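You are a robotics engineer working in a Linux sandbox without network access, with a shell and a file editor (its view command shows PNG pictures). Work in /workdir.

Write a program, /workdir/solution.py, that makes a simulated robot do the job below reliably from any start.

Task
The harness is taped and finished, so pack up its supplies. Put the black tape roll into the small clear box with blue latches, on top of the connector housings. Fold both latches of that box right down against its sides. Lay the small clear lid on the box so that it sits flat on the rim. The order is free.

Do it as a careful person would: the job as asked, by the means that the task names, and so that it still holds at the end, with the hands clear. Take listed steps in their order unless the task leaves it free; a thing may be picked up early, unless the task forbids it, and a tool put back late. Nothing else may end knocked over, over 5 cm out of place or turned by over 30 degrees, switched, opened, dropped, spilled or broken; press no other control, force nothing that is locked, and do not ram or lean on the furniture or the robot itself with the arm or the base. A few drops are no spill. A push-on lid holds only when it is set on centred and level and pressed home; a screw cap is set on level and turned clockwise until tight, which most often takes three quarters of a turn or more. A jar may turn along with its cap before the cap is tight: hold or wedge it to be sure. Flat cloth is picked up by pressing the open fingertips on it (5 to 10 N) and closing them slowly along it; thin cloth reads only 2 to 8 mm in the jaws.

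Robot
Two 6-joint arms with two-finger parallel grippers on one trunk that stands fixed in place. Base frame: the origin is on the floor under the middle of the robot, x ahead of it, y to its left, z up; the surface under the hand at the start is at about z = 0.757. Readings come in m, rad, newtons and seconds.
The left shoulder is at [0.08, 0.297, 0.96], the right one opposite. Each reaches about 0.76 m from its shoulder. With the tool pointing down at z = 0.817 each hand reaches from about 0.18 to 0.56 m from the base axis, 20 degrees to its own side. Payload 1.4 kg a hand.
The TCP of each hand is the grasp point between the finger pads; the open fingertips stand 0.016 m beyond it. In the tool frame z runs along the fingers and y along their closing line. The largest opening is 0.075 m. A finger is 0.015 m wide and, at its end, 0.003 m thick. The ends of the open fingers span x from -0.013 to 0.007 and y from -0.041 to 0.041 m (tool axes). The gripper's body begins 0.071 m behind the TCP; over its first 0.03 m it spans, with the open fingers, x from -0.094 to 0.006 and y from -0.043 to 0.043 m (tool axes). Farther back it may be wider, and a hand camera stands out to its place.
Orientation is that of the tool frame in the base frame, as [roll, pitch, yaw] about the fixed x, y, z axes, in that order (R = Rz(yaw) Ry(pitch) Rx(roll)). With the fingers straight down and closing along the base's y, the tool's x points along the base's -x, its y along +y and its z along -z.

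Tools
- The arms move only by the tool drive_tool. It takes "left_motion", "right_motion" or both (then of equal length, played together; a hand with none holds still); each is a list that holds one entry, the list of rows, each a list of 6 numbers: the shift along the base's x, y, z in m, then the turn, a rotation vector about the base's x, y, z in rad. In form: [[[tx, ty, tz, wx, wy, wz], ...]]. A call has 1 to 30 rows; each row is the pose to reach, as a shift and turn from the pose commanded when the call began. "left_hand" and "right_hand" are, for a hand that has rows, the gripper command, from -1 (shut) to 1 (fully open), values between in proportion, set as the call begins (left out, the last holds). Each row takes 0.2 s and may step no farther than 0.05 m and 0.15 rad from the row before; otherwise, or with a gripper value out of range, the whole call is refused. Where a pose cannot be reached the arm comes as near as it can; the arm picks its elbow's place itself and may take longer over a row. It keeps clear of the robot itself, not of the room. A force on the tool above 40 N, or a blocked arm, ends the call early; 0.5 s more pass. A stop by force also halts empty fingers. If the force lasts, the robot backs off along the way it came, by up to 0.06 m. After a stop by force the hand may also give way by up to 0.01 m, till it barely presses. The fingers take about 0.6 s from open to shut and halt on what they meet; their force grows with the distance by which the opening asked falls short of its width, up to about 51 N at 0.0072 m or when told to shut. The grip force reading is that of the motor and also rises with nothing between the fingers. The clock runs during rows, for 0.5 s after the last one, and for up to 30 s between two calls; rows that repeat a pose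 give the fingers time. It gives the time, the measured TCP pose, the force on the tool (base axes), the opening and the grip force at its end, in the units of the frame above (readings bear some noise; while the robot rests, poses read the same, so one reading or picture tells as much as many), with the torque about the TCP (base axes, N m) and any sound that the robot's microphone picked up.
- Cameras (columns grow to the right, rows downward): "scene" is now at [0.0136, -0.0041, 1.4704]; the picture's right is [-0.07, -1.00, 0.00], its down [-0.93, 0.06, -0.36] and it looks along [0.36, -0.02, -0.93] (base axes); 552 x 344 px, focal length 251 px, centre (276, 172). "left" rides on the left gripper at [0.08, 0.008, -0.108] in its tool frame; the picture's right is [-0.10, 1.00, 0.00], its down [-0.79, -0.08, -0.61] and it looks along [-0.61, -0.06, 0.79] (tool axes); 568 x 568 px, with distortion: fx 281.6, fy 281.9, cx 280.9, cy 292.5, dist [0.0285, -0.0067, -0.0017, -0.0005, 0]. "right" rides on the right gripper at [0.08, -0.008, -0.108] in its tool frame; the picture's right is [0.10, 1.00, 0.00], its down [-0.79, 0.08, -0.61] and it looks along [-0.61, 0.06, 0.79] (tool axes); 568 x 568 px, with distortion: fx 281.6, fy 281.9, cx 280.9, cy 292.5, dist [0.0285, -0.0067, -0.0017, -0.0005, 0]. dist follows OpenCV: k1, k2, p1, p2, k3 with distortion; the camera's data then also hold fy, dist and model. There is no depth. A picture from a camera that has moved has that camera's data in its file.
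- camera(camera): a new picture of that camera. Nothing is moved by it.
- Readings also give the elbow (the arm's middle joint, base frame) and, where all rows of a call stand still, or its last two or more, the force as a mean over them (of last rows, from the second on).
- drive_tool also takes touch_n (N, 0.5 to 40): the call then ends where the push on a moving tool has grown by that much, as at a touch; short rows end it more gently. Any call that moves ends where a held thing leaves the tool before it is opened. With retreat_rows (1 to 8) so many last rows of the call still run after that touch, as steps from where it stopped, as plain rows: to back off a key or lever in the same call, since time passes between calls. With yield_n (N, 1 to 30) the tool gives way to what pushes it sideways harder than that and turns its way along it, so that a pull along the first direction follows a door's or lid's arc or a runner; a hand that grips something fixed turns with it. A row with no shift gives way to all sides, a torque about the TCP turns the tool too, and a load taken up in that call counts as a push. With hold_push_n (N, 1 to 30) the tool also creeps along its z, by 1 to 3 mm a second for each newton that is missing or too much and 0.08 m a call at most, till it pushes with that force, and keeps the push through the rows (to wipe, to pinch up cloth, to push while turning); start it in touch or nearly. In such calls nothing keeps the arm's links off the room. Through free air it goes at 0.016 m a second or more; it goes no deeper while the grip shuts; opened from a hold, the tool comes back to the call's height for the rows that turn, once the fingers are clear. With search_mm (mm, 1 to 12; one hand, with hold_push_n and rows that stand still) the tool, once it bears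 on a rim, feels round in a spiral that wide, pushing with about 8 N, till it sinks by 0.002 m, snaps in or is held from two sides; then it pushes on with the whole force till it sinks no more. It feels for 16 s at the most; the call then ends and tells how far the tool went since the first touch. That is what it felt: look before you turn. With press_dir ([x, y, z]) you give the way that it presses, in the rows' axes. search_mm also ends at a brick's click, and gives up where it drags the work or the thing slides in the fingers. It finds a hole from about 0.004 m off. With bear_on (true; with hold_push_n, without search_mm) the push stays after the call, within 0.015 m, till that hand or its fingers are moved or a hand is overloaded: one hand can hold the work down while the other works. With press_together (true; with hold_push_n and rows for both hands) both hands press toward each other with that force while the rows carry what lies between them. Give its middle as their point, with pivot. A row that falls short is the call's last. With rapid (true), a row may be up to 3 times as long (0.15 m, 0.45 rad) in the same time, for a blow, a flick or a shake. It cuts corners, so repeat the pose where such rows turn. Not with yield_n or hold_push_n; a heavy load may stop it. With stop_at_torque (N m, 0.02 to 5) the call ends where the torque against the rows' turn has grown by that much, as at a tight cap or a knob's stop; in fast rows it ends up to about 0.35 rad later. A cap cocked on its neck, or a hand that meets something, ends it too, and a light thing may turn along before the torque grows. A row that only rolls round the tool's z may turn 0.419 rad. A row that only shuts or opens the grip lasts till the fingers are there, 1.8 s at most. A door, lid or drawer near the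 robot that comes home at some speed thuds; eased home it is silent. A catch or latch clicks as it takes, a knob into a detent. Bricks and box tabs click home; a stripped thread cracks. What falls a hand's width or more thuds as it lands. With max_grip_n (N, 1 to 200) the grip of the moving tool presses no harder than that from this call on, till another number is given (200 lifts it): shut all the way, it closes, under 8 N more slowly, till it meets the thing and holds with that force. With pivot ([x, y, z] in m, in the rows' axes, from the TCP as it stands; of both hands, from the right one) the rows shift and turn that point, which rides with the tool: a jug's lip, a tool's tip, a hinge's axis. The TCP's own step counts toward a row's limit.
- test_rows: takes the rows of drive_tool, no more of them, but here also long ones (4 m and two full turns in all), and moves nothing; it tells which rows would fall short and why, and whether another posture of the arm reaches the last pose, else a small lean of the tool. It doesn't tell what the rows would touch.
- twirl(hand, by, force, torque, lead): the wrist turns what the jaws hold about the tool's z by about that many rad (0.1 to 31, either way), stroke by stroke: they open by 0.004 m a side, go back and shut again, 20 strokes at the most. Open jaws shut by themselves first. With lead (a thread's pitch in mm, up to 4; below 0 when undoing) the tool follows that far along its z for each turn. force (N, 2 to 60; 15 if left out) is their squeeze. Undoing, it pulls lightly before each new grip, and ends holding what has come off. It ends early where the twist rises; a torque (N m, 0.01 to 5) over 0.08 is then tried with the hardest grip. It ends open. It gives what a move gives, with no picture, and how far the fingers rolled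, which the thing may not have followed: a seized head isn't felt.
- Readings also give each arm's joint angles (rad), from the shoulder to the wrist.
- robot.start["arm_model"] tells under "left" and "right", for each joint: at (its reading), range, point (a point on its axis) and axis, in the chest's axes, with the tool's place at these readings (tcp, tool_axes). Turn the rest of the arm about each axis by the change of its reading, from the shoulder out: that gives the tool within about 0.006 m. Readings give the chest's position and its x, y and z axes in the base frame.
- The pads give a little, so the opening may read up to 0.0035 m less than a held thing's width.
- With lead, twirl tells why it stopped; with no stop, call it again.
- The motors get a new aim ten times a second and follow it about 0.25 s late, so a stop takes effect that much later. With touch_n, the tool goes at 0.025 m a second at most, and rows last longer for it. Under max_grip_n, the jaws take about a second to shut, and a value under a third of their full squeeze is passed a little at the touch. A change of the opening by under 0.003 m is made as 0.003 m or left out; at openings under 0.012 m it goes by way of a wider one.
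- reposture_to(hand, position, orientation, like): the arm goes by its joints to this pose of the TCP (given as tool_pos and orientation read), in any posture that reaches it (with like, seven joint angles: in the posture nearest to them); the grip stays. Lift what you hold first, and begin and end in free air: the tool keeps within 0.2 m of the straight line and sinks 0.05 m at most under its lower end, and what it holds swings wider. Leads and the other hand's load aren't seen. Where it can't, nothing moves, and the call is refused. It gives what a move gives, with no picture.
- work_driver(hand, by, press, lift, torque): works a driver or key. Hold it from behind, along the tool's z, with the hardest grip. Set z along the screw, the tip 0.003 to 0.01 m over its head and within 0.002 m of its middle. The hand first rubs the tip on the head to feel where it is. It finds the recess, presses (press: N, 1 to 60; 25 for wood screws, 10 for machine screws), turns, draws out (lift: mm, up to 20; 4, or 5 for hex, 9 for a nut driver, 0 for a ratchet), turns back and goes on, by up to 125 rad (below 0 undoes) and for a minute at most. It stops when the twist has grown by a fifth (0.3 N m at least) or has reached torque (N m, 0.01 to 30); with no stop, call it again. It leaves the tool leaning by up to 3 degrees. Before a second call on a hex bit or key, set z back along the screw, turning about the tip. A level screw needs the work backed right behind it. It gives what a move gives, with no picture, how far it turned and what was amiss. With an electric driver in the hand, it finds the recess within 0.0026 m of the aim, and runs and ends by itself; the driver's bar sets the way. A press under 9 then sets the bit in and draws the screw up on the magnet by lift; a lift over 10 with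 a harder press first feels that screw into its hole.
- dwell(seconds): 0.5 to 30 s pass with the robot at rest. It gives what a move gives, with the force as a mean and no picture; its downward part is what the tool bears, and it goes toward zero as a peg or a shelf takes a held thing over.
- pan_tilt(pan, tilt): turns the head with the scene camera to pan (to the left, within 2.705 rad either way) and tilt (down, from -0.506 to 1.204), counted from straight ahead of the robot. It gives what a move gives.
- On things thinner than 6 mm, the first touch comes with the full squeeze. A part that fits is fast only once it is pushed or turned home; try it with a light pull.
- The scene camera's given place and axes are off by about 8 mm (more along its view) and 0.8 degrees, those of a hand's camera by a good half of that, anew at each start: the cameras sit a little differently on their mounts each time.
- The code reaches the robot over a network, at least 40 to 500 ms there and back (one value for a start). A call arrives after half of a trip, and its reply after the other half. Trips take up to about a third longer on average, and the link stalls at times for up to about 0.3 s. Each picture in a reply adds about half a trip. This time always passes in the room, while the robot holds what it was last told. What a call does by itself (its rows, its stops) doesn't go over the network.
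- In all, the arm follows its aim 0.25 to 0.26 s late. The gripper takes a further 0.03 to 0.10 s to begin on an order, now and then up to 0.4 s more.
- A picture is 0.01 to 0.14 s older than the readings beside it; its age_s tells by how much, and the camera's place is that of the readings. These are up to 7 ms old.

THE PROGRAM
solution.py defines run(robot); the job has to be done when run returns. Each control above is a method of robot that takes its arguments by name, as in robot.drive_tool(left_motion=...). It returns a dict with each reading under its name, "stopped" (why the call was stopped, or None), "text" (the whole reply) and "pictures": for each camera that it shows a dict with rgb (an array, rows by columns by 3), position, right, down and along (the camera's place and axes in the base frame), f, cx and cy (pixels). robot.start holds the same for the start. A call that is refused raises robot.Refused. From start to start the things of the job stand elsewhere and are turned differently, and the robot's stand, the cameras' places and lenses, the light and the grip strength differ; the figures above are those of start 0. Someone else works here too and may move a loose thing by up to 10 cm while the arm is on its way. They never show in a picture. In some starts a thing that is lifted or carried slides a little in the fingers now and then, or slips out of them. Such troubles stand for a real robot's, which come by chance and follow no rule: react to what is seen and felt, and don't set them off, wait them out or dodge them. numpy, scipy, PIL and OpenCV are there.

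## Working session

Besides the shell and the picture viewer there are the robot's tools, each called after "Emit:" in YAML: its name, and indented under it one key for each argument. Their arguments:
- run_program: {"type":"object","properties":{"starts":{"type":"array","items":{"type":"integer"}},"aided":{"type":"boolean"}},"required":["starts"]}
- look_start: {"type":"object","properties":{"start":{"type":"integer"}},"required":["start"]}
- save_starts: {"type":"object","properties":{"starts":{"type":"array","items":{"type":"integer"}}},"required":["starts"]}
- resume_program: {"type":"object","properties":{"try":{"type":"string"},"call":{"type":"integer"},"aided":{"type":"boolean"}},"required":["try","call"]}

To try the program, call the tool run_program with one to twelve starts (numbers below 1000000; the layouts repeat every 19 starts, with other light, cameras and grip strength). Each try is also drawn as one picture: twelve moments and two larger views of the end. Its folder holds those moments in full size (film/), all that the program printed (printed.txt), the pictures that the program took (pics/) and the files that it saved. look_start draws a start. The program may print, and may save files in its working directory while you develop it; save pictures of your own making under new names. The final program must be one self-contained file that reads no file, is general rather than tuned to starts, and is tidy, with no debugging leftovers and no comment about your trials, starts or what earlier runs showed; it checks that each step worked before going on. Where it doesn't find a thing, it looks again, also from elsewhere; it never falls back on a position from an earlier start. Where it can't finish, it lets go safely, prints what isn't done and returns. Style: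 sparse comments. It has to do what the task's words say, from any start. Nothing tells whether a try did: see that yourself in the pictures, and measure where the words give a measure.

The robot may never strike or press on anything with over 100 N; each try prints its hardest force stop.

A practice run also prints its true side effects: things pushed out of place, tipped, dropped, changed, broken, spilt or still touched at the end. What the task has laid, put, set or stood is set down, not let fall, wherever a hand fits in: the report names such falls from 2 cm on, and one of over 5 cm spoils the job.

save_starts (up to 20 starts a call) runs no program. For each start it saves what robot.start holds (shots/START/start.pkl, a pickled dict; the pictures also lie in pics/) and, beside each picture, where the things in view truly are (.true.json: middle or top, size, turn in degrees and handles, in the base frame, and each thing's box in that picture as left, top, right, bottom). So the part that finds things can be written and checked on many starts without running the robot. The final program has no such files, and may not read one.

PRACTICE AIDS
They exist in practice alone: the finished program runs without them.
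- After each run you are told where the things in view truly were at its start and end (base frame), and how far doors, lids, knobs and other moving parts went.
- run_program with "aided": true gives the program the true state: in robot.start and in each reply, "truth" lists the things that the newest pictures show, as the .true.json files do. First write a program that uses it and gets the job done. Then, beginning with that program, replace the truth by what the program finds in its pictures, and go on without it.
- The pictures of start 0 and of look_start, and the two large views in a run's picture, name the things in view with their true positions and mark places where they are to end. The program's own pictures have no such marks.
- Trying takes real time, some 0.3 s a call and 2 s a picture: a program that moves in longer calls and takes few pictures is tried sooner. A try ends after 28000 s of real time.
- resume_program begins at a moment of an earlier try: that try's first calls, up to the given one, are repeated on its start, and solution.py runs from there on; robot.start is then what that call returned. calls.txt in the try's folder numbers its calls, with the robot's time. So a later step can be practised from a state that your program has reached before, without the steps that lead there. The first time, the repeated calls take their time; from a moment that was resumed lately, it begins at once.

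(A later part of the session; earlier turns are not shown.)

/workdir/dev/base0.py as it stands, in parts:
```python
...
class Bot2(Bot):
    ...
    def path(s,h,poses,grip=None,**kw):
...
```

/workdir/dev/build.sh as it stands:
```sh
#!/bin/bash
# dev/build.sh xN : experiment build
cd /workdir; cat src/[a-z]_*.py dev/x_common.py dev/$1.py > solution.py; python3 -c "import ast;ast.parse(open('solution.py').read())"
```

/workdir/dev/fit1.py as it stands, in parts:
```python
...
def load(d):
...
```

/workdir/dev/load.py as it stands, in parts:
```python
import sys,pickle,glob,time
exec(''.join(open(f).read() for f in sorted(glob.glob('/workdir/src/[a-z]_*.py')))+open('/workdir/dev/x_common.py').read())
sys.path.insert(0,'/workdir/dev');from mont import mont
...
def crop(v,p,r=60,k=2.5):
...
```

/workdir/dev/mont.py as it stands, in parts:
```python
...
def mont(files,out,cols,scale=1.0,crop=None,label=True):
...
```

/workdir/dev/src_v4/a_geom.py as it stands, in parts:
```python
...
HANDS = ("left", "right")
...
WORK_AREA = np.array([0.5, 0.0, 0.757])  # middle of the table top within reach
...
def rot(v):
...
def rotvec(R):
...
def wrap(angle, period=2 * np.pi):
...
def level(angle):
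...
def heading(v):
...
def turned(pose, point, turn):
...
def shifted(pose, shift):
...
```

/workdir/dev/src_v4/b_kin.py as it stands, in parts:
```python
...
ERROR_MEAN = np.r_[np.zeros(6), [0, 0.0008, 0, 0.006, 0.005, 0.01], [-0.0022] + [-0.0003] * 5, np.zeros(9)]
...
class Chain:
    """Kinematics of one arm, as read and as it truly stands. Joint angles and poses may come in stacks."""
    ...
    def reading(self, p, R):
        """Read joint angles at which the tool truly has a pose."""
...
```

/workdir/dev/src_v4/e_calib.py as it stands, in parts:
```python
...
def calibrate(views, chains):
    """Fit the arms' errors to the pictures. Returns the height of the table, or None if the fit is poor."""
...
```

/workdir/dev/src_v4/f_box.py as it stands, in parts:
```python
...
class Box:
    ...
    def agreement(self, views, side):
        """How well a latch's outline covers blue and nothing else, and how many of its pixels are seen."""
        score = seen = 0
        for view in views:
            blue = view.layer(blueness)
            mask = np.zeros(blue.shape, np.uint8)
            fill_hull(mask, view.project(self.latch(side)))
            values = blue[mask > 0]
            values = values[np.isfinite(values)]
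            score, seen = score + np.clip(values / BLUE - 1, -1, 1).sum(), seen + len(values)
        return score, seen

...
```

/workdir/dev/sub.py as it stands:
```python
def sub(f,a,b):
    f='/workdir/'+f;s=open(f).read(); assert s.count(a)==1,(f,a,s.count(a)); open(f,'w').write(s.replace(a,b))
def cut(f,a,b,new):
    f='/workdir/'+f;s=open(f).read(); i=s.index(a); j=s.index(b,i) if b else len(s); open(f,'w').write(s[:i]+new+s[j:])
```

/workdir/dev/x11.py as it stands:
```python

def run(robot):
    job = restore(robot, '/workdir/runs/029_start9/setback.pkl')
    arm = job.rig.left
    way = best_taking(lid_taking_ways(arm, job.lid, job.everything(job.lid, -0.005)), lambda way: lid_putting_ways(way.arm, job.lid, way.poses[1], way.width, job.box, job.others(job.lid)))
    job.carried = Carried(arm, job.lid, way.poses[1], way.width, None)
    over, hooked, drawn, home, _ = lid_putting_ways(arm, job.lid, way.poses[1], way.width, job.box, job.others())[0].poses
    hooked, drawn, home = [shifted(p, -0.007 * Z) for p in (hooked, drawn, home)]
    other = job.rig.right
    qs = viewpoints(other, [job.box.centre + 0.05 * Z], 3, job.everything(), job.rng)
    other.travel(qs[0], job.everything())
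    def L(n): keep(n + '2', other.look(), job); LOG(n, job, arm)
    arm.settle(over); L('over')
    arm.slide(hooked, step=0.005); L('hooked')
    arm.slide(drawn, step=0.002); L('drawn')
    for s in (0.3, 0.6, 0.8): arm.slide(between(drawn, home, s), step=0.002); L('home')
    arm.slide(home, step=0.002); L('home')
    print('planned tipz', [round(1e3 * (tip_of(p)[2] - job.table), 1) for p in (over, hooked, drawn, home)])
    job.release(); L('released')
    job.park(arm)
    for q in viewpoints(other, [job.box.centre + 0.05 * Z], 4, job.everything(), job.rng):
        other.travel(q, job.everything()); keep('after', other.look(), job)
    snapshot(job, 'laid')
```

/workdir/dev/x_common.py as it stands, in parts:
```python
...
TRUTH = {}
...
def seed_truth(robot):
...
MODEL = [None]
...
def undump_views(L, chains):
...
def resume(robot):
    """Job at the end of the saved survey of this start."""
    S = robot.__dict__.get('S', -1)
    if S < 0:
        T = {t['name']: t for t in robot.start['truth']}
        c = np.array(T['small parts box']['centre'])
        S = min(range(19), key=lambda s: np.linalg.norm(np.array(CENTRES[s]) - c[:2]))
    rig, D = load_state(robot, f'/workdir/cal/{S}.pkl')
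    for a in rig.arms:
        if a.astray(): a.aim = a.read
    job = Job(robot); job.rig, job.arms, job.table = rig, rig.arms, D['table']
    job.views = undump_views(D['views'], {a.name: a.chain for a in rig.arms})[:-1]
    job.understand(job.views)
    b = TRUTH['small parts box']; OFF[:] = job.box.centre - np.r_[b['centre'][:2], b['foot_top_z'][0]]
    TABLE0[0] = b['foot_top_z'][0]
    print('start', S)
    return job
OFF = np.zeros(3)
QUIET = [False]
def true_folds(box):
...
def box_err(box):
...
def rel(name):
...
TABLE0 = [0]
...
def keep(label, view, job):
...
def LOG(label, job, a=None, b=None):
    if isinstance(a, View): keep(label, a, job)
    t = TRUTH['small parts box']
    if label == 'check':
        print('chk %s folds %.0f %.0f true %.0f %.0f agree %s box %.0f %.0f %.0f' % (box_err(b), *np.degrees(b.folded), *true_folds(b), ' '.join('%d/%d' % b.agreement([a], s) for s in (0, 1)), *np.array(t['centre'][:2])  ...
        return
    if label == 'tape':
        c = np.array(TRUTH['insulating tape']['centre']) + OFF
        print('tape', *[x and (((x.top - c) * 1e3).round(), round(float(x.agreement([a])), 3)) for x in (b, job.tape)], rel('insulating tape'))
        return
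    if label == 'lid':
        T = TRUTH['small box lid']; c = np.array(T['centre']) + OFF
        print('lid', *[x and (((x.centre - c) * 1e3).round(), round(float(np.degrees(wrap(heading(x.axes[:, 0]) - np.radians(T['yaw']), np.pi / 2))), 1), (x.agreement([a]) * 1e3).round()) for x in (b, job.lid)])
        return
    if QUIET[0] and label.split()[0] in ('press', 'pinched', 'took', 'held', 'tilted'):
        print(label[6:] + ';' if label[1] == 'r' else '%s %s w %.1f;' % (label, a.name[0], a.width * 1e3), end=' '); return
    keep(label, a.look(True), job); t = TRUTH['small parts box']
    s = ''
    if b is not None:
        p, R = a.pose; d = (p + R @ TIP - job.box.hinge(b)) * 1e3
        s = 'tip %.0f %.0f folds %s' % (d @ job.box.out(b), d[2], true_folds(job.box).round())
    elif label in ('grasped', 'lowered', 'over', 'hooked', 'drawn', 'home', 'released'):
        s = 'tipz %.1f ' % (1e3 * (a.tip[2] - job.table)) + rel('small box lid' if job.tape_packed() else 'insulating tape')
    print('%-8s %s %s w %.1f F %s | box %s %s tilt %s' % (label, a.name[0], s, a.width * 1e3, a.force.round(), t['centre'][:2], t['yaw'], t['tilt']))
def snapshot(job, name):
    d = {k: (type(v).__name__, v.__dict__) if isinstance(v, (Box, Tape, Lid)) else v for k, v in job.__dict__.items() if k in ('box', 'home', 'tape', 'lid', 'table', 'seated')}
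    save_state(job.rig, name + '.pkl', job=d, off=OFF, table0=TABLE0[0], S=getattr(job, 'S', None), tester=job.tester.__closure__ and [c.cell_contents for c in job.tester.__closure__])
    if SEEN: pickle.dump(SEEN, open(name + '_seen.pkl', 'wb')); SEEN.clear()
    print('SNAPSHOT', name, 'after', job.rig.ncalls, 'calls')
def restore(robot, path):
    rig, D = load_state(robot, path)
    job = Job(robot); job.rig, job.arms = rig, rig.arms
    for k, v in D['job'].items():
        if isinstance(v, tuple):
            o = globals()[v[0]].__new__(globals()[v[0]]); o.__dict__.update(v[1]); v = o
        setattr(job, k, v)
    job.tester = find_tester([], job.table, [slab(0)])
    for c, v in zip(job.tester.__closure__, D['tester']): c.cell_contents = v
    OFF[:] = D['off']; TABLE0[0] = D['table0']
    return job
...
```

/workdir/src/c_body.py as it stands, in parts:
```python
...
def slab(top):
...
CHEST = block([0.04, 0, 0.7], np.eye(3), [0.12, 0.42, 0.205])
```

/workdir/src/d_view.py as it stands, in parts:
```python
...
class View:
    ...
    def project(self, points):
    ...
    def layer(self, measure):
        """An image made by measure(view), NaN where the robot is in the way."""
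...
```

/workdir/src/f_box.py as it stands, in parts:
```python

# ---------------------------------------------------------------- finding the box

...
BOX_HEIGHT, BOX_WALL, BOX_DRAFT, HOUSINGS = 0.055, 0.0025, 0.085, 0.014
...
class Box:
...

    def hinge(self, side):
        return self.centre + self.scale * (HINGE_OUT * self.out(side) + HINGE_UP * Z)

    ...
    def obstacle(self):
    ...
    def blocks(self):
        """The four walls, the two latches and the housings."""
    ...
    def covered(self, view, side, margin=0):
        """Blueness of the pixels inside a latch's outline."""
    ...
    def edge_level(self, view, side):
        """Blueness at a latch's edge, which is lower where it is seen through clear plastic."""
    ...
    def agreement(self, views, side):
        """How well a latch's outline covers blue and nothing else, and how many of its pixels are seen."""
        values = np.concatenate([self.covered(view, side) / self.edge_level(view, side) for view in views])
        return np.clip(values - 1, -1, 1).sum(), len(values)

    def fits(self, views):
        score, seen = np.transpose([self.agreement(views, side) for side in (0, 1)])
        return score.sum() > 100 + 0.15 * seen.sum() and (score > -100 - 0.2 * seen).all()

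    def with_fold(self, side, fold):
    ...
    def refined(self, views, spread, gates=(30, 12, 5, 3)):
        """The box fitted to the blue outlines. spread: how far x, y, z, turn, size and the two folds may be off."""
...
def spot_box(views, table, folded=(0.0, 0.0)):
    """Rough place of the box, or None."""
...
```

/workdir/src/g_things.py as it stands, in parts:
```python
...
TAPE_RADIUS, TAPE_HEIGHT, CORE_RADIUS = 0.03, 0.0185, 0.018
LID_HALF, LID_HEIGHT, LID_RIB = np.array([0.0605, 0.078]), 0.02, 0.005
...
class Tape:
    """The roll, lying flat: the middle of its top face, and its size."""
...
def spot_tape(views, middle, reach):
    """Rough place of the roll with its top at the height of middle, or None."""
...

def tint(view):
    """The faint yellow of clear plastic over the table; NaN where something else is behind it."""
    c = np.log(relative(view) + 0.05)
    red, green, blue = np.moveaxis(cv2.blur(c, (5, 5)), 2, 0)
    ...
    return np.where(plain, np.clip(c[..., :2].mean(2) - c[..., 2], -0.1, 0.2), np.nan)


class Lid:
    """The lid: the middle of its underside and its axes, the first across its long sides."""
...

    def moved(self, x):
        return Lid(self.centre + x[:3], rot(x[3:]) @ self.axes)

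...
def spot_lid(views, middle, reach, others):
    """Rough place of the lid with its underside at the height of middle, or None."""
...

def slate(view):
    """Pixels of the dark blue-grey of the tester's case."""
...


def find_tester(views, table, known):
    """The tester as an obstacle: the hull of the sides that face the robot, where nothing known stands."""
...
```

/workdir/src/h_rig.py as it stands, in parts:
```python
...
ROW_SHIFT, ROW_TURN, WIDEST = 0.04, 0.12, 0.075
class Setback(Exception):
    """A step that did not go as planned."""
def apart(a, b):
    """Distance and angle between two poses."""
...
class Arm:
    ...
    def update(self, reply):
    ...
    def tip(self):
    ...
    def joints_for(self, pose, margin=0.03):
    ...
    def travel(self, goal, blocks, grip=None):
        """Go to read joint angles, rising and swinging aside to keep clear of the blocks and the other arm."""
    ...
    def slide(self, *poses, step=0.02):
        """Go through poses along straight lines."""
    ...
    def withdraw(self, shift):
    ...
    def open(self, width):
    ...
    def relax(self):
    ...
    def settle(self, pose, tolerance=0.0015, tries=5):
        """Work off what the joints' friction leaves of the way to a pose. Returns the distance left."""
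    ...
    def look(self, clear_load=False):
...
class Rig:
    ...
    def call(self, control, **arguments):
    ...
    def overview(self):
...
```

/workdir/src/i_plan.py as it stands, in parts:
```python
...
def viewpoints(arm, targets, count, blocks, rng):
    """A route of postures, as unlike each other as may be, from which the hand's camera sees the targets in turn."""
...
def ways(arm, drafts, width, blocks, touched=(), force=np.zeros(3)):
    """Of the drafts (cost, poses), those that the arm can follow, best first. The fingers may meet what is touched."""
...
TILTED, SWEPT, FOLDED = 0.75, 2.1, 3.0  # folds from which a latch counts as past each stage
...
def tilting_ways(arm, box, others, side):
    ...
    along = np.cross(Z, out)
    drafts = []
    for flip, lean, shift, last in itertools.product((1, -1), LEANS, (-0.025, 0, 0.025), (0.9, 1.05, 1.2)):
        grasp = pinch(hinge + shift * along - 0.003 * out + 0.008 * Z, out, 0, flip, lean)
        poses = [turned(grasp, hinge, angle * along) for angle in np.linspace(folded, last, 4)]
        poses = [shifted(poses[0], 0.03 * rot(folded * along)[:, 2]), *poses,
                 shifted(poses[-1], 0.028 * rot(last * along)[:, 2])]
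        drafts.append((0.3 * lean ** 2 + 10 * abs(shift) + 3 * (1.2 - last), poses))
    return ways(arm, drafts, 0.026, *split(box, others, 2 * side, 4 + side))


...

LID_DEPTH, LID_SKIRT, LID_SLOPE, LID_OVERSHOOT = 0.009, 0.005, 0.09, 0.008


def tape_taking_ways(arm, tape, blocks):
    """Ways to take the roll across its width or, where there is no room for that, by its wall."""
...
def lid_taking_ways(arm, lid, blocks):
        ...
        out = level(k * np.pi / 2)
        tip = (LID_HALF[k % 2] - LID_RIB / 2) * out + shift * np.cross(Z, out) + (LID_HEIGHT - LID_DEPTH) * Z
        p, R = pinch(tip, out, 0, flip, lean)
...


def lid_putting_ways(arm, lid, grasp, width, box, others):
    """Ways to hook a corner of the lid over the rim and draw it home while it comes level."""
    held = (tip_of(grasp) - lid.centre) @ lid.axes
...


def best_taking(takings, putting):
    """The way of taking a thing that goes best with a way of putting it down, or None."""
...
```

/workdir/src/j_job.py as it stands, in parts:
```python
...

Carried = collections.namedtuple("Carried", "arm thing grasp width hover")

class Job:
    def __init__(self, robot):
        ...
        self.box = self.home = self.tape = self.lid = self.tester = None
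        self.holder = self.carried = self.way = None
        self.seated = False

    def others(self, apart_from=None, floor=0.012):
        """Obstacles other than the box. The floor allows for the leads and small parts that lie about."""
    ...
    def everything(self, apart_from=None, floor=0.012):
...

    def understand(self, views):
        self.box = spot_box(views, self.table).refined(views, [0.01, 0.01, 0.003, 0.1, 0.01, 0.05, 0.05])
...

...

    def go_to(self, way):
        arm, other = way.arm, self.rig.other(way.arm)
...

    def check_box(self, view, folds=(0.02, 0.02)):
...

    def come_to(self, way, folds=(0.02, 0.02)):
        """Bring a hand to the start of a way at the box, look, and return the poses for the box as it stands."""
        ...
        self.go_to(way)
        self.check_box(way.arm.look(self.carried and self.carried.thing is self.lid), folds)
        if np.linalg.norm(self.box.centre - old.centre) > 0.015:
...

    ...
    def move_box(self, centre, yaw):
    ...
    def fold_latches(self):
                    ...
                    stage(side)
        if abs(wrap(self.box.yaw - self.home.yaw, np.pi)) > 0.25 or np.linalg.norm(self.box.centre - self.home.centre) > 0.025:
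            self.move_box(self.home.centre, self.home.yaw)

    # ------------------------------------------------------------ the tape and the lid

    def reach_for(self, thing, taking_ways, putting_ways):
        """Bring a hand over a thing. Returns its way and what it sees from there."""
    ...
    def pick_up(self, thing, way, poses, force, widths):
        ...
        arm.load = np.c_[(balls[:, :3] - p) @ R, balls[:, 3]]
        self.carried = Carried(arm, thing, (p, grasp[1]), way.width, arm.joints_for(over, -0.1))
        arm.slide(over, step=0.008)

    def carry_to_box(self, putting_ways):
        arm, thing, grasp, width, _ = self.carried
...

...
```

Emit:
resume_program:
  try: "029_start9"
  call: 226
  aided: true

```text
start 9: the program ran to its end; ended at 433 s after 40 calls; force stops 0; side effects: none; picture: runs/031_start9/film.png
truly, at the start (base frame, m): left latch of the small parts box middle [0.529, 0.062, 0.821], turned to 180.0 degrees (shut 0.0, open 180.0); right latch of the small parts box middle [0.481, -0.054, 0.821], turned to 180.0 degrees (shut 0.0, open 180.0); insulating tape middle [0.581, -0.181, 0.768], turned 152.0 degrees; small parts box middle [0.505, 0.004, 0.785], turned -113.0 degrees; small box lid middle [0.362, -0.182, 0.767], turned -137.0 degrees; small box rim top [0.505, 0.004, 0.812], turned -113.0 degrees; connector housing middle [0.451, -0.007, 0.766], turned 176.0 degrees; connector housing middle [0.479, -0.018, 0.766], turned -14.0 degrees; connector housing middle [0.463, 0.022, 0.766], turned 154.0 degrees; connector housing middle [0.508, -0.03, 0.766], turned -4.0 degrees; grey lead terminal farther from the olive bench middle [0.542, -0.237, 0.759], turned 166.0 degrees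; connector housing middle [0.491, 0.01, 0.766], turned -94.0 degrees; connector housing middle [0.536, -0.042, 0.766], turned -136.0 degrees; connector housing middle [0.519, -0.002, 0.766], turned -113.0 degrees; connector housing middle [0.475, 0.05, 0.766], turned -112.0 degrees; connector housing middle [0.503, 0.038, 0.766], turned 136.0 degrees
truly, at the end (base frame, m): left latch of the small parts box middle [0.541, 0.064, 0.792], turned to -0.0 degrees (shut 0.0, open 180.0); right latch of the small parts box middle [0.487, -0.055, 0.792], turned to -0.0 degrees (shut 0.0, open 180.0); insulating tape middle [0.515, 0.005, 0.781], turned 151.0 degrees; small parts box middle [0.514, 0.005, 0.785], turned -115.0 degrees; small box lid middle [0.524, 0.003, 0.822], turned -116.0 degrees; small box rim top [0.514, 0.005, 0.812], turned -115.0 degrees; tester power switch middle [0.651, -0.285, 0.835], turned to -22.0 degrees (shut -22.0, open 22.0); test button middle [0.688, -0.254, 0.824], slid to -0.0 (shut 0.0, open 0.004); grey lead terminal farther from the olive bench middle [0.542, -0.237, 0.759], turned 166.0 degrees; grey lead middle [0.626, -0.133, 0.759]; connector housing middle [0.54, -0.043, 0.766], turned -139.0 degrees; connector housing middle [0.514, -0.029, 0.766], turned -5.0 degrees; connector housing middle [0.554, -0.014, 0.766], turned -45.0 degrees; connector housing middle [0.486, -0.017, 0.766], turned -16.0 degrees; connector housing middle [0.527, -0.001, 0.766], turned -117.0 degrees; connector housing middle [0.568, 0.015, 0.766], turned 0.0 degrees
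truly, parts that move: left latch of the small parts box turns from 0 (shut) to 180 (open) degrees: 180 at the start, -0 to 180 on the way, -0 at the end; right latch of the small parts box turns from 0 (shut) to 180 (open) degrees: 180 at the start, -0 to 180 on the way, -0 at the end; tester power switch turns from -22 (shut) to 22 (open) degrees: -22 at the start, -22 to -22 on the way, -22 at the end; test button slides from 0 (shut) to 4 (open) mm: -0 at the start, -0 to -0 on the way, -0 at the end
over     l tipz 115.9  lid 9 -11 z 110 yaw 0 tilt 8 w 5.2 F [-4.  3. -2.] | box [0.514, 0.005] -115.0 tilt 0
hooked   l tipz 80.2  lid 9 -10 z 75 yaw 0 tilt 7 w 5.2 F [0. 1. 2.] | box [0.514, 0.005] -115.0 tilt 0
drawn    l tipz 76.6  lid 6 -1 z 74 yaw -1 tilt 5 w 5.2 F [ 1. -2.  1.] | box [0.514, 0.005] -115.0 tilt 0
home     l tipz 71.5  lid 4 2 z 71 yaw -1 tilt 3 w 5.2 F [-8.  4. -0.] | box [0.514, 0.005] -115.0 tilt 0
home     l tipz 66.9  lid 2 2 z 67 yaw -1 tilt 1 w 5.2 F [-8.  2. -0.] | box [0.514, 0.005] -115.0 tilt 0
home     l tipz 63.7  lid 0 4 z 65 yaw -1 tilt 0 w 5.2 F [-10.   5.   2.] | box [0.514, 0.005] -115.0 tilt 0
home     l tipz 63.3  lid -2 10 z 65 yaw -1 tilt 0 w 5.2 F [-11.   5.   0.] | box [0.514, 0.005] -115.0 tilt 0
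planned tipz [np.float64(112.1), np.float64(75.1), np.float64(75.1), np.float64(55.5)]
released l tipz 108.9  lid -2 10 z 65 yaw -1 tilt 0 w 26.1 F [-9.  4. -2.] | box [0.514, 0.005] -115.0 tilt 0
SNAPSHOT laid after 40 calls
```

```bash
cd /workdir; cat >> dev/load.py <<'EOF'
def load_seen(run,*names):
    out=[]
    for n in names:
        if not os.path.exists(f'/workdir/runs/{run}/{n}_seen.pkl'): continue
        D=pickle.load(open(f'/workdir/runs/{run}/{n}.pkl','rb'));ch={h:Chain(D['model']['arm_model'][h],np.array(D['model']['chest position'])) for h in HANDS}
        for h,a in zip(HANDS,D['arms']):ch[h].error=a[0]
        for label,v,T,S in pickle.load(open(f'/workdir/runs/{run}/{n}_seen.pkl','rb')):
            O={}
            for k,c in (('box',Box),('tape',Tape),('lid',Lid)):
                if k in S: O[k]=c.__new__(c);O[k].__dict__.update(S[k])
            out.append((label,undump_views([v],ch)[0],T,O,D))
    return out
EOF
cat > dev/t37.py <<'EOF'
exec(open('dev/load.py').read())
L=load_seen('031_start9','laid')
mont([crop(v,O['box'].centre+0.05*Z,170,1.2) for l,v,T,O,D in L if l in('after','released','over2')],'dev/a.png',3)
EOF
python3 dev/t37.py
```

```text
(no output)
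```

View /workdir/dev/a.png

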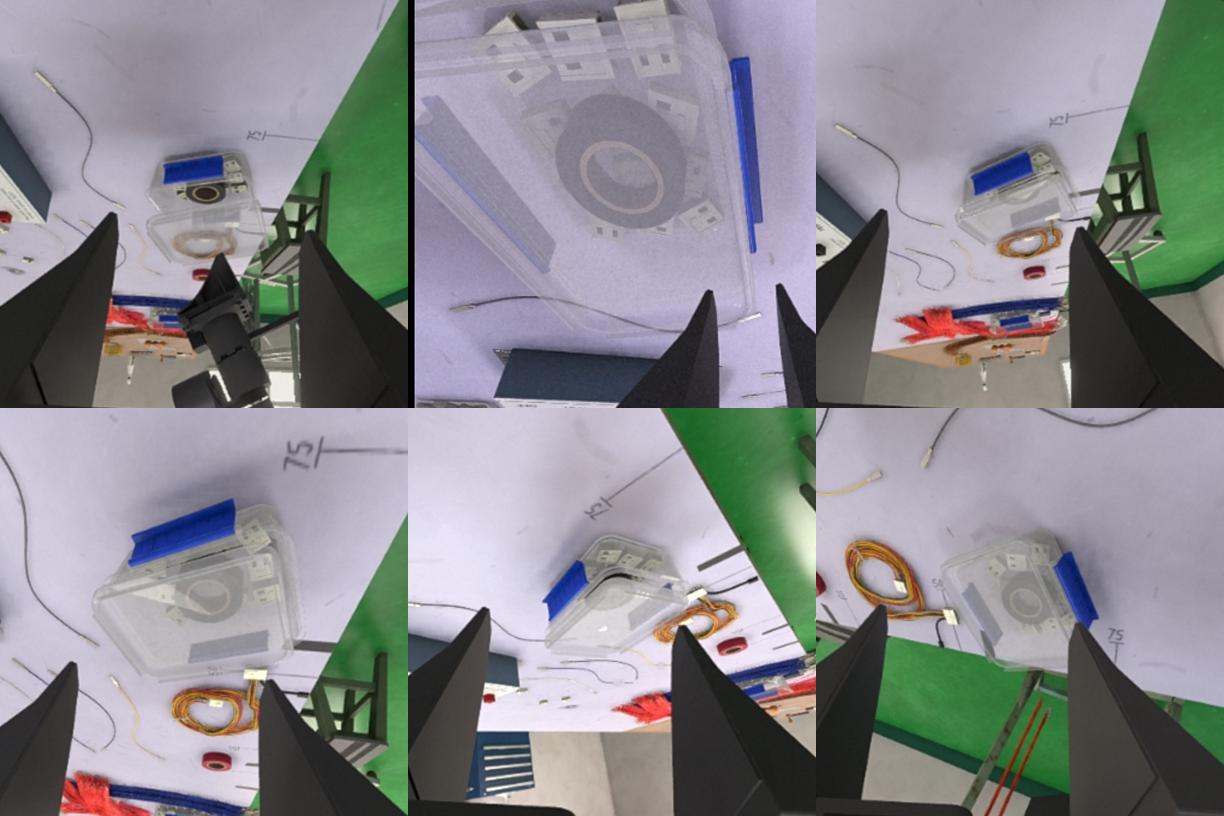

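```bash
cd /workdir; python3 - <<'EOF'
exec(open('/workdir/dev/sub.py').read())
cut('dev/x11.py',"    hooked, drawn, home = [sh",None,'''    pose = shifted(home, 0.008 * Z)
    def err():
        arm.look(); return (np.array(TRUTH['small box lid']['centre']) - TRUTH['small parts box']['centre']) * [1, 1, 0]
    arm.slide(pose, step=0.005); arm.settle(pose); LOG('over', job, arm)
    pose = arm.pose[0] - err(), pose[1]
    arm.settle(pose, 0.0007); LOG('over', job, arm)
    pose = shifted(pose, -0.012 * Z); arm.slide(pose, step=0.002); LOG('home', job, arm)
    for k in range(7):
        arm.slide(shifted(pose, 0.003 * level(k * 1.1) - 0.001 * k * Z), step=0.002); LOG('home', job, arm)
    print(TRUTH['small box lid'], TRUTH['small box rim'])
''')
EOF
bash dev/build.sh x11
```

```text
(no output)
```

Emit:
resume_program:
  try: "029_start9"
  call: 226
  aided: true

```text
start 9: the program ran to its end; ended at 411 s after 28 calls; force stops 0; side effects: small lid is still touched; picture: runs/032_start9/film.png
truly, at the start (base frame, m): left latch of the small parts box middle [0.529, 0.062, 0.821], turned to 180.0 degrees (shut 0.0, open 180.0); right latch of the small parts box middle [0.481, -0.054, 0.821], turned to 180.0 degrees (shut 0.0, open 180.0); insulating tape middle [0.581, -0.181, 0.768], turned 152.0 degrees; small parts box middle [0.505, 0.004, 0.785], turned -113.0 degrees; small box lid middle [0.362, -0.182, 0.767], turned -137.0 degrees; small box rim top [0.505, 0.004, 0.812], turned -113.0 degrees; connector housing middle [0.451, -0.007, 0.766], turned 176.0 degrees; connector housing middle [0.479, -0.018, 0.766], turned -14.0 degrees; connector housing middle [0.463, 0.022, 0.766], turned 154.0 degrees; connector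 housing middle [0.508, -0.03, 0.766], turned -4.0 degrees; grey lead terminal farther from the olive bench middle [0.542, -0.237, 0.759], turned 166.0 degrees; connector housing middle [0.491, 0.01, 0.766], turned -94.0 degrees; connector housing middle [0.536, -0.042, 0.766], turned -136.0 degrees; connector housing middle [0.519, -0.002, 0.766], turned -113.0 degrees; connector housing middle [0.475, 0.05, 0.766], turned -112.0 degrees; connector housing middle [0.503, 0.038, 0.766], turned 136.0 degrees
truly, at the end (base frame, m): left latch of the small parts box middle [0.541, 0.064, 0.792], turned to -0.0 degrees (shut 0.0, open 180.0); right latch of the small parts box middle [0.487, -0.055, 0.792], turned to -0.0 degrees (shut 0.0, open 180.0); insulating tape middle [0.515, 0.005, 0.781], turned 151.0 degrees; small parts box middle [0.514, 0.004, 0.785], turned -115.0 degrees; small box lid middle [0.522, -0.001, 0.822], turned -115.0 degrees; small box rim top [0.514, 0.004, 0.812], turned -115.0 degrees; connector housing middle [0.539, 0.026, 0.766], turned 42.0 degrees; connector housing middle [0.512, 0.039, 0.766], turned 132.0 degrees; connector housing middle [0.568, 0.015, 0.766], turned 0.0 degrees; connector housing middle [0.527, -0.001, 0.766], turned -117.0 degrees; connector housing middle [0.484, 0.052, 0.766], turned -114.0 degrees; connector housing middle [0.499, 0.011, 0.766], turned -95.0 degrees; connector housing middle [0.554, -0.014, 0.766], turned -45.0 degrees; connector housing middle [0.471, 0.023, 0.766], turned 152.0 degrees; connector housing middle [0.514, -0.029, 0.766], turned -5.0 degrees; connector housing middle [0.486, -0.017, 0.766], turned -16.0 degrees
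truly, parts that move: left latch of the small parts box turns from 0 (shut) to 180 (open) degrees: 180 at the start, -0 to 180 on the way, -0 at the end; right latch of the small parts box turns from 0 (shut) to 180 (open) degrees: 180 at the start, -0 to 180 on the way, -0 at the end
over     l tipz 69.5  lid -7 6 z 69 yaw -1 tilt 1 w 5.2 F [ 1.  0. -1.] | box [0.514, 0.005] -115.0 tilt 0
over     l tipz 66.9  lid 0 1 z 67 yaw 0 tilt 1 w 5.2 F [ 6. -3.  1.] | box [0.514, 0.005] -115.0 tilt 0
home     l tipz 63.7  lid 0 1 z 65 yaw 0 tilt 0 w 5.2 F [ 2. -2.  5.] | box [0.514, 0.005] -115.0 tilt 0
home     l tipz 64.0  lid 1 5 z 65 yaw 0 tilt 0 w 5.2 F [ 8. -5.  5.] | box [0.514, 0.005] -115.0 tilt 0
home     l tipz 64.4  lid 1 5 z 66 yaw 0 tilt 0 w 5.2 F [ 9. -4.  2.] | box [0.514, 0.005] -115.0 tilt 0
home     l tipz 63.8  lid 1 5 z 65 yaw 0 tilt 0 w 5.2 F [ 5. -3.  4.] | box [0.514, 0.005] -115.0 tilt 0
home     l tipz 63.7  lid 2 5 z 65 yaw 0 tilt 0 w 5.2 F [-5.  3.  3.] | box [0.514, 0.005] -115.0 tilt 0
home     l tipz 63.6  lid 2 8 z 65 yaw 0 tilt 0 w 5.2 F [-6.  4.  2.] | box [0.514, 0.005] -115.0 tilt 0
home     l tipz 63.5  lid 1 9 z 65 yaw 0 tilt 0 w 5.2 F [-8.  4.  2.] | box [0.514, 0.004] -115.0 tilt 0
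home     l tipz 63.2  lid 1 9 z 65 yaw 0 tilt 0 w 5.2 F [-7.  4.  3.] | box [0.514, 0.004] -115.0 tilt 0
{'name': 'small box lid', 'centre': [0.522, -0.001, 0.822], 'size': [0.121, 0.156, 0.02], 'yaw': -115.0, 'tilt': 0, 'foot_top_z': [0.812, 0.832]} {'name': 'small box rim', 'top': [0.514, 0.004, 0.812], 'size': [0.114, 0.15], 'yaw': -115.0}
```

```bash
cd /workdir; export OMP_NUM_THREADS=1 OPENBLAS_NUM_THREADS=1; python3 - <<'EOF'
exec(open('/workdir/dev/sub.py').read())
f='src/f_box.py'
cut(f,'''        values = np.concatenate([self.covered(view, side) / self''','    def fits(','''        score = seen = 0
        for view in views:
            behind_wall = self.folded[side] > 1.8 and (view.t - self.hinge(side)) @ self.out(side) < -0.015
            weight = 0.1 if behind_wall else 1
            values = self.covered(view, side) / self.edge_level(view, side) - 1
            score, seen = score + np.clip(values, -weight, 1).sum(), seen + weight * len(values)
        return score, seen

''')
open('/workdir/'+f,'a').write('''

def find_box(views, table, expected):
    """The box where it is expected or, failing that, wherever it stands and however its latches are; or None."""
    folds = [(0, 0), (0, 1.3), (0, np.pi), (1.3, np.pi), (np.pi, np.pi)]
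    if expected:
        box = expected.refined(views, [0.005, 0.005, 0.0005, 0.05, 0.001, 0.03, 0.03])
        if box.fits(views):
            return box
        folds.insert(0, expected.folded)
    found = []
    for folded in folds:
        if box := spot_box(views, table, folded):
            found.append(box.refined(views, [0.01, 0.01, 0.003, 0.1, 0.01, 0.3, 0.3]))
            if min(np.divide(*found[-1].agreement(views, side)) for side in (0, 1)) > 0.5:
                break
    return max((box for box in found if box.fits(views)), default=None,
               key=lambda box: sum(box.agreement(views, side)[0] for side in (0, 1)))
''')
sub(f,"        score = seen = 0\n","        score, seen = 0, 1\n")
f='src/g_things.py'
sub(f,'''def tint(view):''','''def find_tape(views, table, box, expected):
    """The roll where it is expected, in the box or on the table; or None."""
    if expected and (tape := expected.refined(views, (0.002, 0.002, 0.001, 0))).agreement(views) > 0.05:
        return tape
    places = (box.centre + (HOUSINGS + TAPE_HEIGHT) * Z, 0.07), (np.r_[0.53, -0.1, table + TAPE_HEIGHT], 0.4)
    found = [tape.refined(views) for place in places if (tape := spot_tape(views, *place))]
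    return max((tape for tape in found if tape.agreement(views) > 0.06), default=None,
               key=lambda tape: tape.agreement(views))


def tint(view):''')
sub(f,'''    def moved(self, x):''','''    def fits(self, views):
        return self.agreement(views).reshape(2, 2).max(0).min() > 0.006

    def moved(self, x):''')
sub(f,'''def slate(view):''','''def find_lid(views, table, box, others):
    """The lid on the table or, failing that, on the box; or None."""
    for place in (np.r_[0.45, -0.05, table], 0.4, others + [box.obstacle()]), (box.rim(), 0.2, others[:1]):
        if (lid := spot_lid(views, *place)) and (lid := lid.refined(views)).fits(views):
            return lid
    return None


def slate(view):''')
sub('src/f_box.py','''    def hinge(self, side):''','''    def rim(self):
        return self.centre + self.scale * BOX_HEIGHT * Z

    def hinge(self, side):''')
f='src/i_plan.py'
sub(f,"LID_DEPTH, LID_SKIRT, LID_SLOPE, LID_OVERSHOOT = 0.009, 0.005, 0.09, 0.008\n\n\n","")
sub(f,"(LID_HEIGHT - LID_DEPTH)","(LID_HEIGHT - 0.009)")
cut(f,'''    """Ways to hook a corner''','def best_taking','''    drafts = []
    for yaw in (box.yaw, box.yaw + np.pi):
        pose = turned(shifted(grasp, box.rim() - lid.centre), box.rim(), rotvec(rot(yaw * Z) @ lid.axes.T))
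        drafts.append((0.1 * apart(grasp, pose)[1], [shifted(pose, 0.02 * Z), pose]))
    return ways(arm, drafts, width, others, box.blocks())


''')
f='src/j_job.py'
sub(f,'"arm thing grasp width hover"','"arm thing grasp width held"')
sub(f,'''        self.seated = False
''','')
cut(f,'    def understand(self, views):','    def go_to(self, way):','''    def anything(self):
        """Obstacles while it is not known where things are."""
        return [slab(self.table + 0.06), CHEST]

    def park(self, arm, blocks=None):
        if np.abs(arm.q - arm.rest).max() > 0.1:
            arm.travel(arm.rest, blocks or self.everything())

    def let_go(self):
        """Open and raise the hands, except that one which carries a thing keeps it."""
        if self.carried and abs(self.carried.arm.width - self.carried.held) > 0.5 * self.carried.held:
            self.forget_load()
        for arm in sorted(self.arms, key=lambda arm: arm is self.holder):
            if arm.tip[2] < self.table + 0.09:
                arm.relax()
                if not len(arm.load):
                    arm.open(arm.width + 0.02)
                    arm.withdraw(-0.025 * arm.pose[1][:, 2])
                arm.withdraw(max(self.table + 0.095 - arm.tip[2], 0.01) * Z)
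            if not len(arm.load):
                self.park(arm, self.anything())
        self.holder = None

    # ------------------------------------------------------------ looking

    def look_round(self, arm, targets, count):
        views = []
        if not len(arm.load):
            for q in viewpoints(arm, targets, count, self.anything(), self.rng):
                arm.travel(q, self.anything(), 1)
                views.append(arm.look())
            self.park(arm, self.anything())
        return views

    def survey(self):
        """Look at the table from many postures, and fit the arms' errors and the table's height to the pictures."""
        self.rig.call("pan_tilt", pan=0, tilt=0.95)
        box = spot_box([self.rig.overview()], self.table)
        middle = box.centre if box else WORK_AREA
        views = self.look_round(self.rig.left, [middle, middle, WORK_AREA - 0.1 * X], 12)
        views += self.look_round(self.rig.right, [middle, WORK_AREA - [0.12, 0.13, 0], WORK_AREA + [0.07, -0.2, 0]], 15)
        table = calibrate(views, [arm.chain for arm in self.arms])
        if table is None:
            for arm in self.arms:
                arm.chain.error = ERROR_MEAN.copy()
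            raise Setback("the pictures do not fit together")
        self.table, self.surveyed = table, views
        return views

    def look_again(self):
        anywhere = [np.r_[self.rng.uniform(0.35, 0.68), self.rng.uniform(-0.4, 0.3), self.table] for _ in range(3)]
        places = [self.box and self.box.rim(), self.tape and self.tape.top, self.lid and self.lid.centre]
        targets = [place for place in places if place is not None]
        targets += anywhere if len(targets) < 3 or self.lost else []
        return [view for arm in self.arms for view in self.look_round(arm, targets, len(targets) + 1)]

    def observe(self):
        """Find out how everything stands."""
        views = self.look_again() if self.surveyed else self.survey()
        self.lost = True
        box = find_box(views, self.table, self.box)
        LOG('observe', self, views, box)
        if box is None:
            raise Setback("the box was not found")
        if not self.box or np.linalg.norm(box.centre - self.box.centre) > 0.03:
            self.home = box
        self.box, carried = box, self.carried and self.carried.thing
        if not isinstance(carried, Tape):
            self.tape = find_tape(views, self.table, box, self.tape)
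        tape = [self.tape.obstacle()] if self.tape else []
        self.tester = self.tester or find_tester(self.surveyed, self.table, tape + [box.obstacle()])
        if not isinstance(carried, Lid):
            self.lid = find_lid(views, self.table, box, [self.tester] + tape)
        LOG('observed', self, views)
        if not (self.tape and self.lid):
            raise Setback(f"the {'lid' if self.tape else 'tape'} was not found")
        self.lost = False

''')
sub(f,"        self.holder = self.carried = self.way = None\n","        self.holder = self.carried = self.way = None\n        self.surveyed, self.lost = [], True\n")
sub(f,"        self.check_box(way.arm.look(self.carried and self.carried.thing is self.lid), folds)","        self.check_box(way.arm.look())")
sub(f,"def come_to(self, way, folds=(0.02, 0.02)):","def come_to(self, way):")
cut(f,"        if abs(wrap(self.box.yaw - self.home.yaw","    # -----------------------------------------------------------"+"- the tape",'''
    def box_astray(self):
        return (abs(wrap(self.box.yaw - self.home.yaw, np.pi)) > 0.3
                or np.linalg.norm(self.box.centre - self.home.centre) > 0.03)

''')
sub(f,"way.width, arm.joints_for(over, -0.1))\n        arm.slide(over, step=0.008)","way.width, arm.width)\n        arm.slide(over, step=0.008)")
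cut(f,"    def carry_to_box(",None,'''    def way_down(self, putting_ways):
        arm, thing, grasp, width, _ = self.carried
        found = putting_ways(arm, thing, grasp, width, self.box, self.others())
        if not found:
            self.put_back()
            raise Setback("the box is out of reach")
        return found[0]

    def forget_load(self):
        self.carried.arm.load, self.carried = np.zeros((0, 4)), None

    def release(self):
        arm, width = self.carried.arm, self.carried.width
        self.forget_load()
        arm.open(width)
        arm.withdraw(0.05 * Z)

    def put_back(self):
        arm, grasp = self.carried.arm, self.carried.grasp
        arm.travel(arm.chain.reading(*shifted(grasp, 0.025 * Z)), self.everything())
        arm.slide(grasp, step=0.005)
        self.release()

    def pack_tape(self):
        if not self.carried:
            old = self.tape
            way, view = self.reach_for(old, tape_taking_ways, tape_putting_ways)
            self.tape = old.refined([view], (0.002, 0.002, 0, 0))
            LOG('tape', self, view, old)
            if self.tape.agreement([view]) < 0.06:
                raise Setback("the tape has moved")
            self.pick_up(self.tape, way, [shifted(pose, self.tape.top - old.top) for pose in way.poses], 25,
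                         (0.048, 0.072) if way.width == WIDEST else (0.007, 0.026))
        arm, (_, down) = self.carried.arm, self.come_to(self.way_down(tape_putting_ways))
        arm.slide(shifted(down, 0.012 * Z), step=0.015)
        arm.slide(shifted(down, -0.003 * Z), step=0.004)
        LOG('lowered', self, arm)
        self.release()
        self.tape = Tape(self.box.centre + (HOUSINGS + TAPE_HEIGHT) * Z, self.tape.scale)

    def lay_lid(self):
        if not self.carried:
            way, view = self.reach_for(self.lid, lid_taking_ways, lid_putting_ways)
            seen = self.lid.refined([view])
            LOG('lid', self, view, seen)
            distance, angle = apart((seen.centre, seen.axes), (self.lid.centre, self.lid.axes))
            if not seen.fits([view]) or distance > 0.008 or angle > 0.08:
                raise Setback("the lid has moved")
            self.pick_up(self.lid, way, way.poses, 25, (0.002, 0.009))
        way = self.way_down(lid_putting_ways)
        arm, down = way.arm, way.poses[1]
        self.go_to(way)
        view = arm.look(clear_load=True)
        seen = self.tape.refined([view], (0.002, 0.002, 0, 0))
        LOG('tape', self, view, seen)
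        if seen.agreement([view]) < 0.03 or np.linalg.norm(seen.top - self.tape.top) > 0.006:
            raise Setback("the box has moved")
        arm.slide(shifted(down, 0.005 * Z), step=0.005)
        arm.settle(shifted(down, 0.005 * Z), 0.001)
        LOG('over', self, arm)
        arm.slide(shifted(down, -0.002 * Z), step=0.002)
        arm.settle(shifted(down, (arm.pose[0] - down[0]) * Z), 0.001, 3)
        LOG('home', self, arm)
        self.release()
        self.lid = Lid(self.box.rim(), rot(self.box.yaw * Z))

    # ------------------------------------------------------------ the whole

    def undone(self):
        """What remains to be done, in order: what is amiss, and the step that mends it."""
        box, tape, lid = self.box, self.tape, self.lid
        seated = lid and (np.linalg.norm(lid.centre - box.rim()) < 0.005
                          and abs(wrap(heading(lid.axes[:, 0]) - box.yaw, np.pi)) < 0.05)
        steps = [(box and box.folded.min() >= FOLDED, "the latches are not both folded down", self.fold_latches),
                 (not box or not self.box_astray(), "the box is not back in its place",
                  lambda: self.move_box(self.home.centre, self.home.yaw)),
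                 (self.tape_packed(), "the tape is not in the box", self.pack_tape),
                 (seated, "the lid does not sit on the rim", self.lay_lid)]
        return [step[1:] for step in steps if not step[0]]

    def tape_packed(self):
        return self.tape and self.box.obstacle()(self.tape.top) < -0.01

    def work(self):
        for _ in range(ROUNDS):
            try:
                self.way = None
                self.let_go()
                self.observe()
                if not self.undone():
                    return
                self.undone()[0][1]()
            except Setback as setback:
                print(f"Setback: {setback}.")
                if self.way:
                    self.way.arm.shunned.append(self.way.q[0])
        try:
            self.let_go()
            if self.carried:
                self.put_back()
                self.let_go()
        except Setback as setback:
            print(f"Setback: {setback}.")
''')
sub(f,'Carried = collections','ROUNDS = 16\nCarried = collections')
sub('dev/x_common.py','''    if label == 'check':
''','''    if label == 'observe':
        n = job.nobs = getattr(job, 'nobs', -1) + 1
        if not TABLE0[0] and b:
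            OFF[:] = b.centre - np.r_[t['centre'][:2], t['foot_top_z'][0]]; TABLE0[0] = t['foot_top_z'][0]
        for v in a: keep('obs', v, job)
        if b: print('obs%d %d %s folds %.0f %.0f true %.0f %.0f agree %s box %.0f %.0f %.0f' % (n, len(a), box_err(b), *np.degrees(b.folded), *true_folds(b), ' '.join('%.2f' % np.divide(*b.agreement(a, s)) for s in (0, 1)), *np.array(t['centre'][:2]) * 1e3, t['yaw']))
        else: snapshot(job, 'obs%d' % n)
        return
    if label == 'observed':
        c = np.array(TRUTH['insulating tape']['centre']) + OFF; T = TRUTH['small box lid']; d = np.array(T['centre']) + OFF
        print('  tape', job.tape and '%s %.2f' % (((job.tape.top - c) * 1e3).round(), job.tape.agreement(a)), 'lid', job.lid and '%s %.1f %s' % (((job.lid.centre - d) * 1e3).round(), np.degrees(wrap(heading(job.lid.axes[:, 0]) - np.radians(T['yaw']), np.pi)), (job.lid.agreement(a) * 1e3).round()), '| true', rel('insulating tape'), rel('small box lid'))
        snapshot(job, 'obs%d' % job.nobs)
        return
    if label == 'check':
''')
sub('dev/x_common.py',"tester=job.tester.__closure__ and","tester=job.tester and")
sub('dev/x_common.py',"    OFF[:] = D['off'];","    job.surveyed = [None]; job.nobs = 10\n    OFF[:] = D['off'];")
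sub('dev/x_common.py',"    job.understand(job.views)\n","    job.survey = lambda: setattr(job, 'surveyed', job.views) or job.views\n    global LOG\n    L, LOG = LOG, lambda *a: None\n    job.observe(); LOG = L\n")
open('/workdir/dev/x12.py','w').write('''

def run(robot):
    import io, contextlib
    seed_truth(robot); MODEL[0] = {k: robot.start[k] for k in ('arm_model', 'chest position')}; QUIET[0] = True
    job = Job(robot)
    with open('log.txt', 'w') as log, contextlib.redirect_stdout(log):
        job.work()
    print([l.strip() for l in open('log.txt') if 'Setback' in l], [u[0] for u in job.undone()], rel('small box lid'))
''')
EOF
bash dev/build.sh x12; cat > dev/t38.py <<'EOF'
exec(open('dev/load.py').read())
for run in ('030_start9','031_start9'):
    L=[x for x in load_seen(run,'laid') if x[0]=='after'];V=[x[1] for x in L];_,_,T,O,D=L[-1];TRUTH.update(T);OFF[:]=D['off'];TABLE0[0]=D['table0']
    t=time.time();b=find_box(V,D['job']['table'],O['box']);print(box_err(b),np.degrees(b.folded),[b.agreement(V,s) for s in (0,1)])
    b2=find_box(V,D['job']['table'],None);print(b2 and (box_err(b2),np.degrees(b2.folded)))
    tp=find_tape(V,D['job']['table'],b,O['tape']);print(tp and tp.agreement(V),O['tape'].refined(V).agreement(V))
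    l=find_lid(V,D['job']['table'],b,[slab(0)]);print(rel('small box lid'),l and ((l.centre-b.rim())@rot(np.radians(T['small parts box']['yaw'])*Z)*1e3,np.degrees(wrap(heading(l.axes[:,0])-b.yaw,np.pi)),l.agreement(V)*1e3),time.time()-t)
EOF
python3 dev/t38.py
```

```text
Traceback (most recent call last):
  File "/workdir/dev/t38.py", line 4, in <module>
    t=time.time();b=find_box(V,D['job']['table'],O['box']);print(box_err(b),np.degrees(b.folded),[b.agreement(V,s) for s in (0,1)])
                                                                 ~~~~~~~^^^
  File "<string>", line 1948, in box_err
AttributeError: 'NoneType' object has no attribute 'centre'
```

```bash
cd /workdir; export OMP_NUM_THREADS=1 OPENBLAS_NUM_THREADS=1; cat > dev/t38.py <<'EOF'
exec(open('dev/load.py').read())
for run in ('030_start9','031_start9'):
    L=[x for x in load_seen(run,'laid') if x[0]=='after'];V=[x[1] for x in L];_,_,T,O,D=L[-1];TRUTH.update(T);OFF[:]=D['off'];TABLE0[0]=D['table0']
    t=time.time();b=O['box'].refined(V,[0.005, 0.005, 0.0005, 0.05, 0.001, 0.03, 0.03]);print(box_err(b),np.degrees(b.folded),[['%d/%d'%b.agreement([v],s) for v in V] for s in (0,1)])
    tp=find_tape(V,D['job']['table'],b,O['tape']);print(tp and tp.agreement(V),O['tape'].refined(V).agreement(V))
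    l=find_lid(V,D['job']['table'],b,[slab(0)]);print(rel('small box lid'),l and ((l.centre-b.rim())@rot(np.radians(T['small parts box']['yaw'])*Z)*1e3,np.degrees(wrap(heading(l.axes[:,0])-b.yaw,np.pi)),l.agreement(V)*1e3),time.time()-t)
    for l,v,T,O,D in load_seen(run,'laid'):
        if l in('over','home'):print(l,round(O['tape'].refined([v],(0.002,0.002,0,0)).agreement([v]),3),end=' ')
EOF
python3 dev/t38.py
```

```text
err -0 -1 0.2 [179.6 179.3] [['-58/59', '-124/125', '-69/75', '-77/78'], ['918/1028', '2430/2700', '813/1035', '992/1173']]
None 0.032299142221030995
 lid -4 8 z 65 yaw 0 tilt 0 None 1.7201166152954102
over 0.091 home 0.069 home 0.065 err -1 -1 0.1 [179.6 179.5] [['-58/59', '-125/126', '-64/77', '-75/76'], ['932/1004', '2422/2761', '837/1033', '981/1108']]
None 0.03151782743726561
 lid -2 10 z 65 yaw -1 tilt 0 None 1.7530004978179932
over 0.091 home 0.069 home 0.065 home 0.063 home 0.063 
```

```bash
cd /workdir; export OMP_NUM_THREADS=1 OPENBLAS_NUM_THREADS=1; cat >> dev/load.py <<'EOF'
def true_lid(T,box):
    b,t=T['small parts box'],T['small box lid'];c=np.array(t['centre'])-[0,0,0.01]-np.r_[b['centre'][:2],b['foot_top_z'][0]]+box.centre
    return Lid(c,rot(np.radians(t['yaw'])*Z))
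def draw_lid(im,v,l,col):
    for h in (0,LID_HEIGHT):
        P=l.centre+np.array([[1,1,1],[-1,1,1],[-1,-1,1],[1,-1,1]])*np.r_[LID_HALF,h]@l.axes.T
        cv2.polylines(im,[np.round(v.project(P)*8).astype(np.int32)],True,col,1,cv2.LINE_AA,3)
EOF
cat > dev/t39.py <<'EOF'
exec(open('dev/load.py').read())
L=[x for x in load_seen('031_start9','laid') if x[0] in('after','released')];V=[x[1] for x in L];_,_,T,O,D=L[-1]
b=O['box'].refined(V,[0.005, 0.005, 0.0005, 0.05, 0.001, 0.03, 0.03]);l=true_lid(T,b);r=l.refined(V)
print(l.agreement(V)*1e3,(r.centre-l.centre)@l.axes*1e3,r.agreement(V)*1e3)
ims=[]
for v in (V[0],V[2],V[4]):
    rgb=v.rgb.copy();t=cv2.GaussianBlur(np.nan_to_num(v.layer(tint),nan=-0.05),(0,0),1);a=np.clip((t+0.05)*1000,0,255).astype(np.uint8);a=np.dstack([a]*3).copy();draw_lid(a,v,l,(255,0,0))
    r=0.13*280/np.linalg.norm(v.t-l.centre);ims.append(crop(v,l.centre,r,200/r));v.rgb=a;ims.append(crop(v,l.centre,r,200/r))
mont(ims[::2]+ims[1::2],'dev/a.png',3)
EOF
python3 dev/t39.py
```

```text
[10.9 13.4  1.4 18.3] [-0.8 -0.   0. ] [11.6 12.7  6.4 25. ]
```

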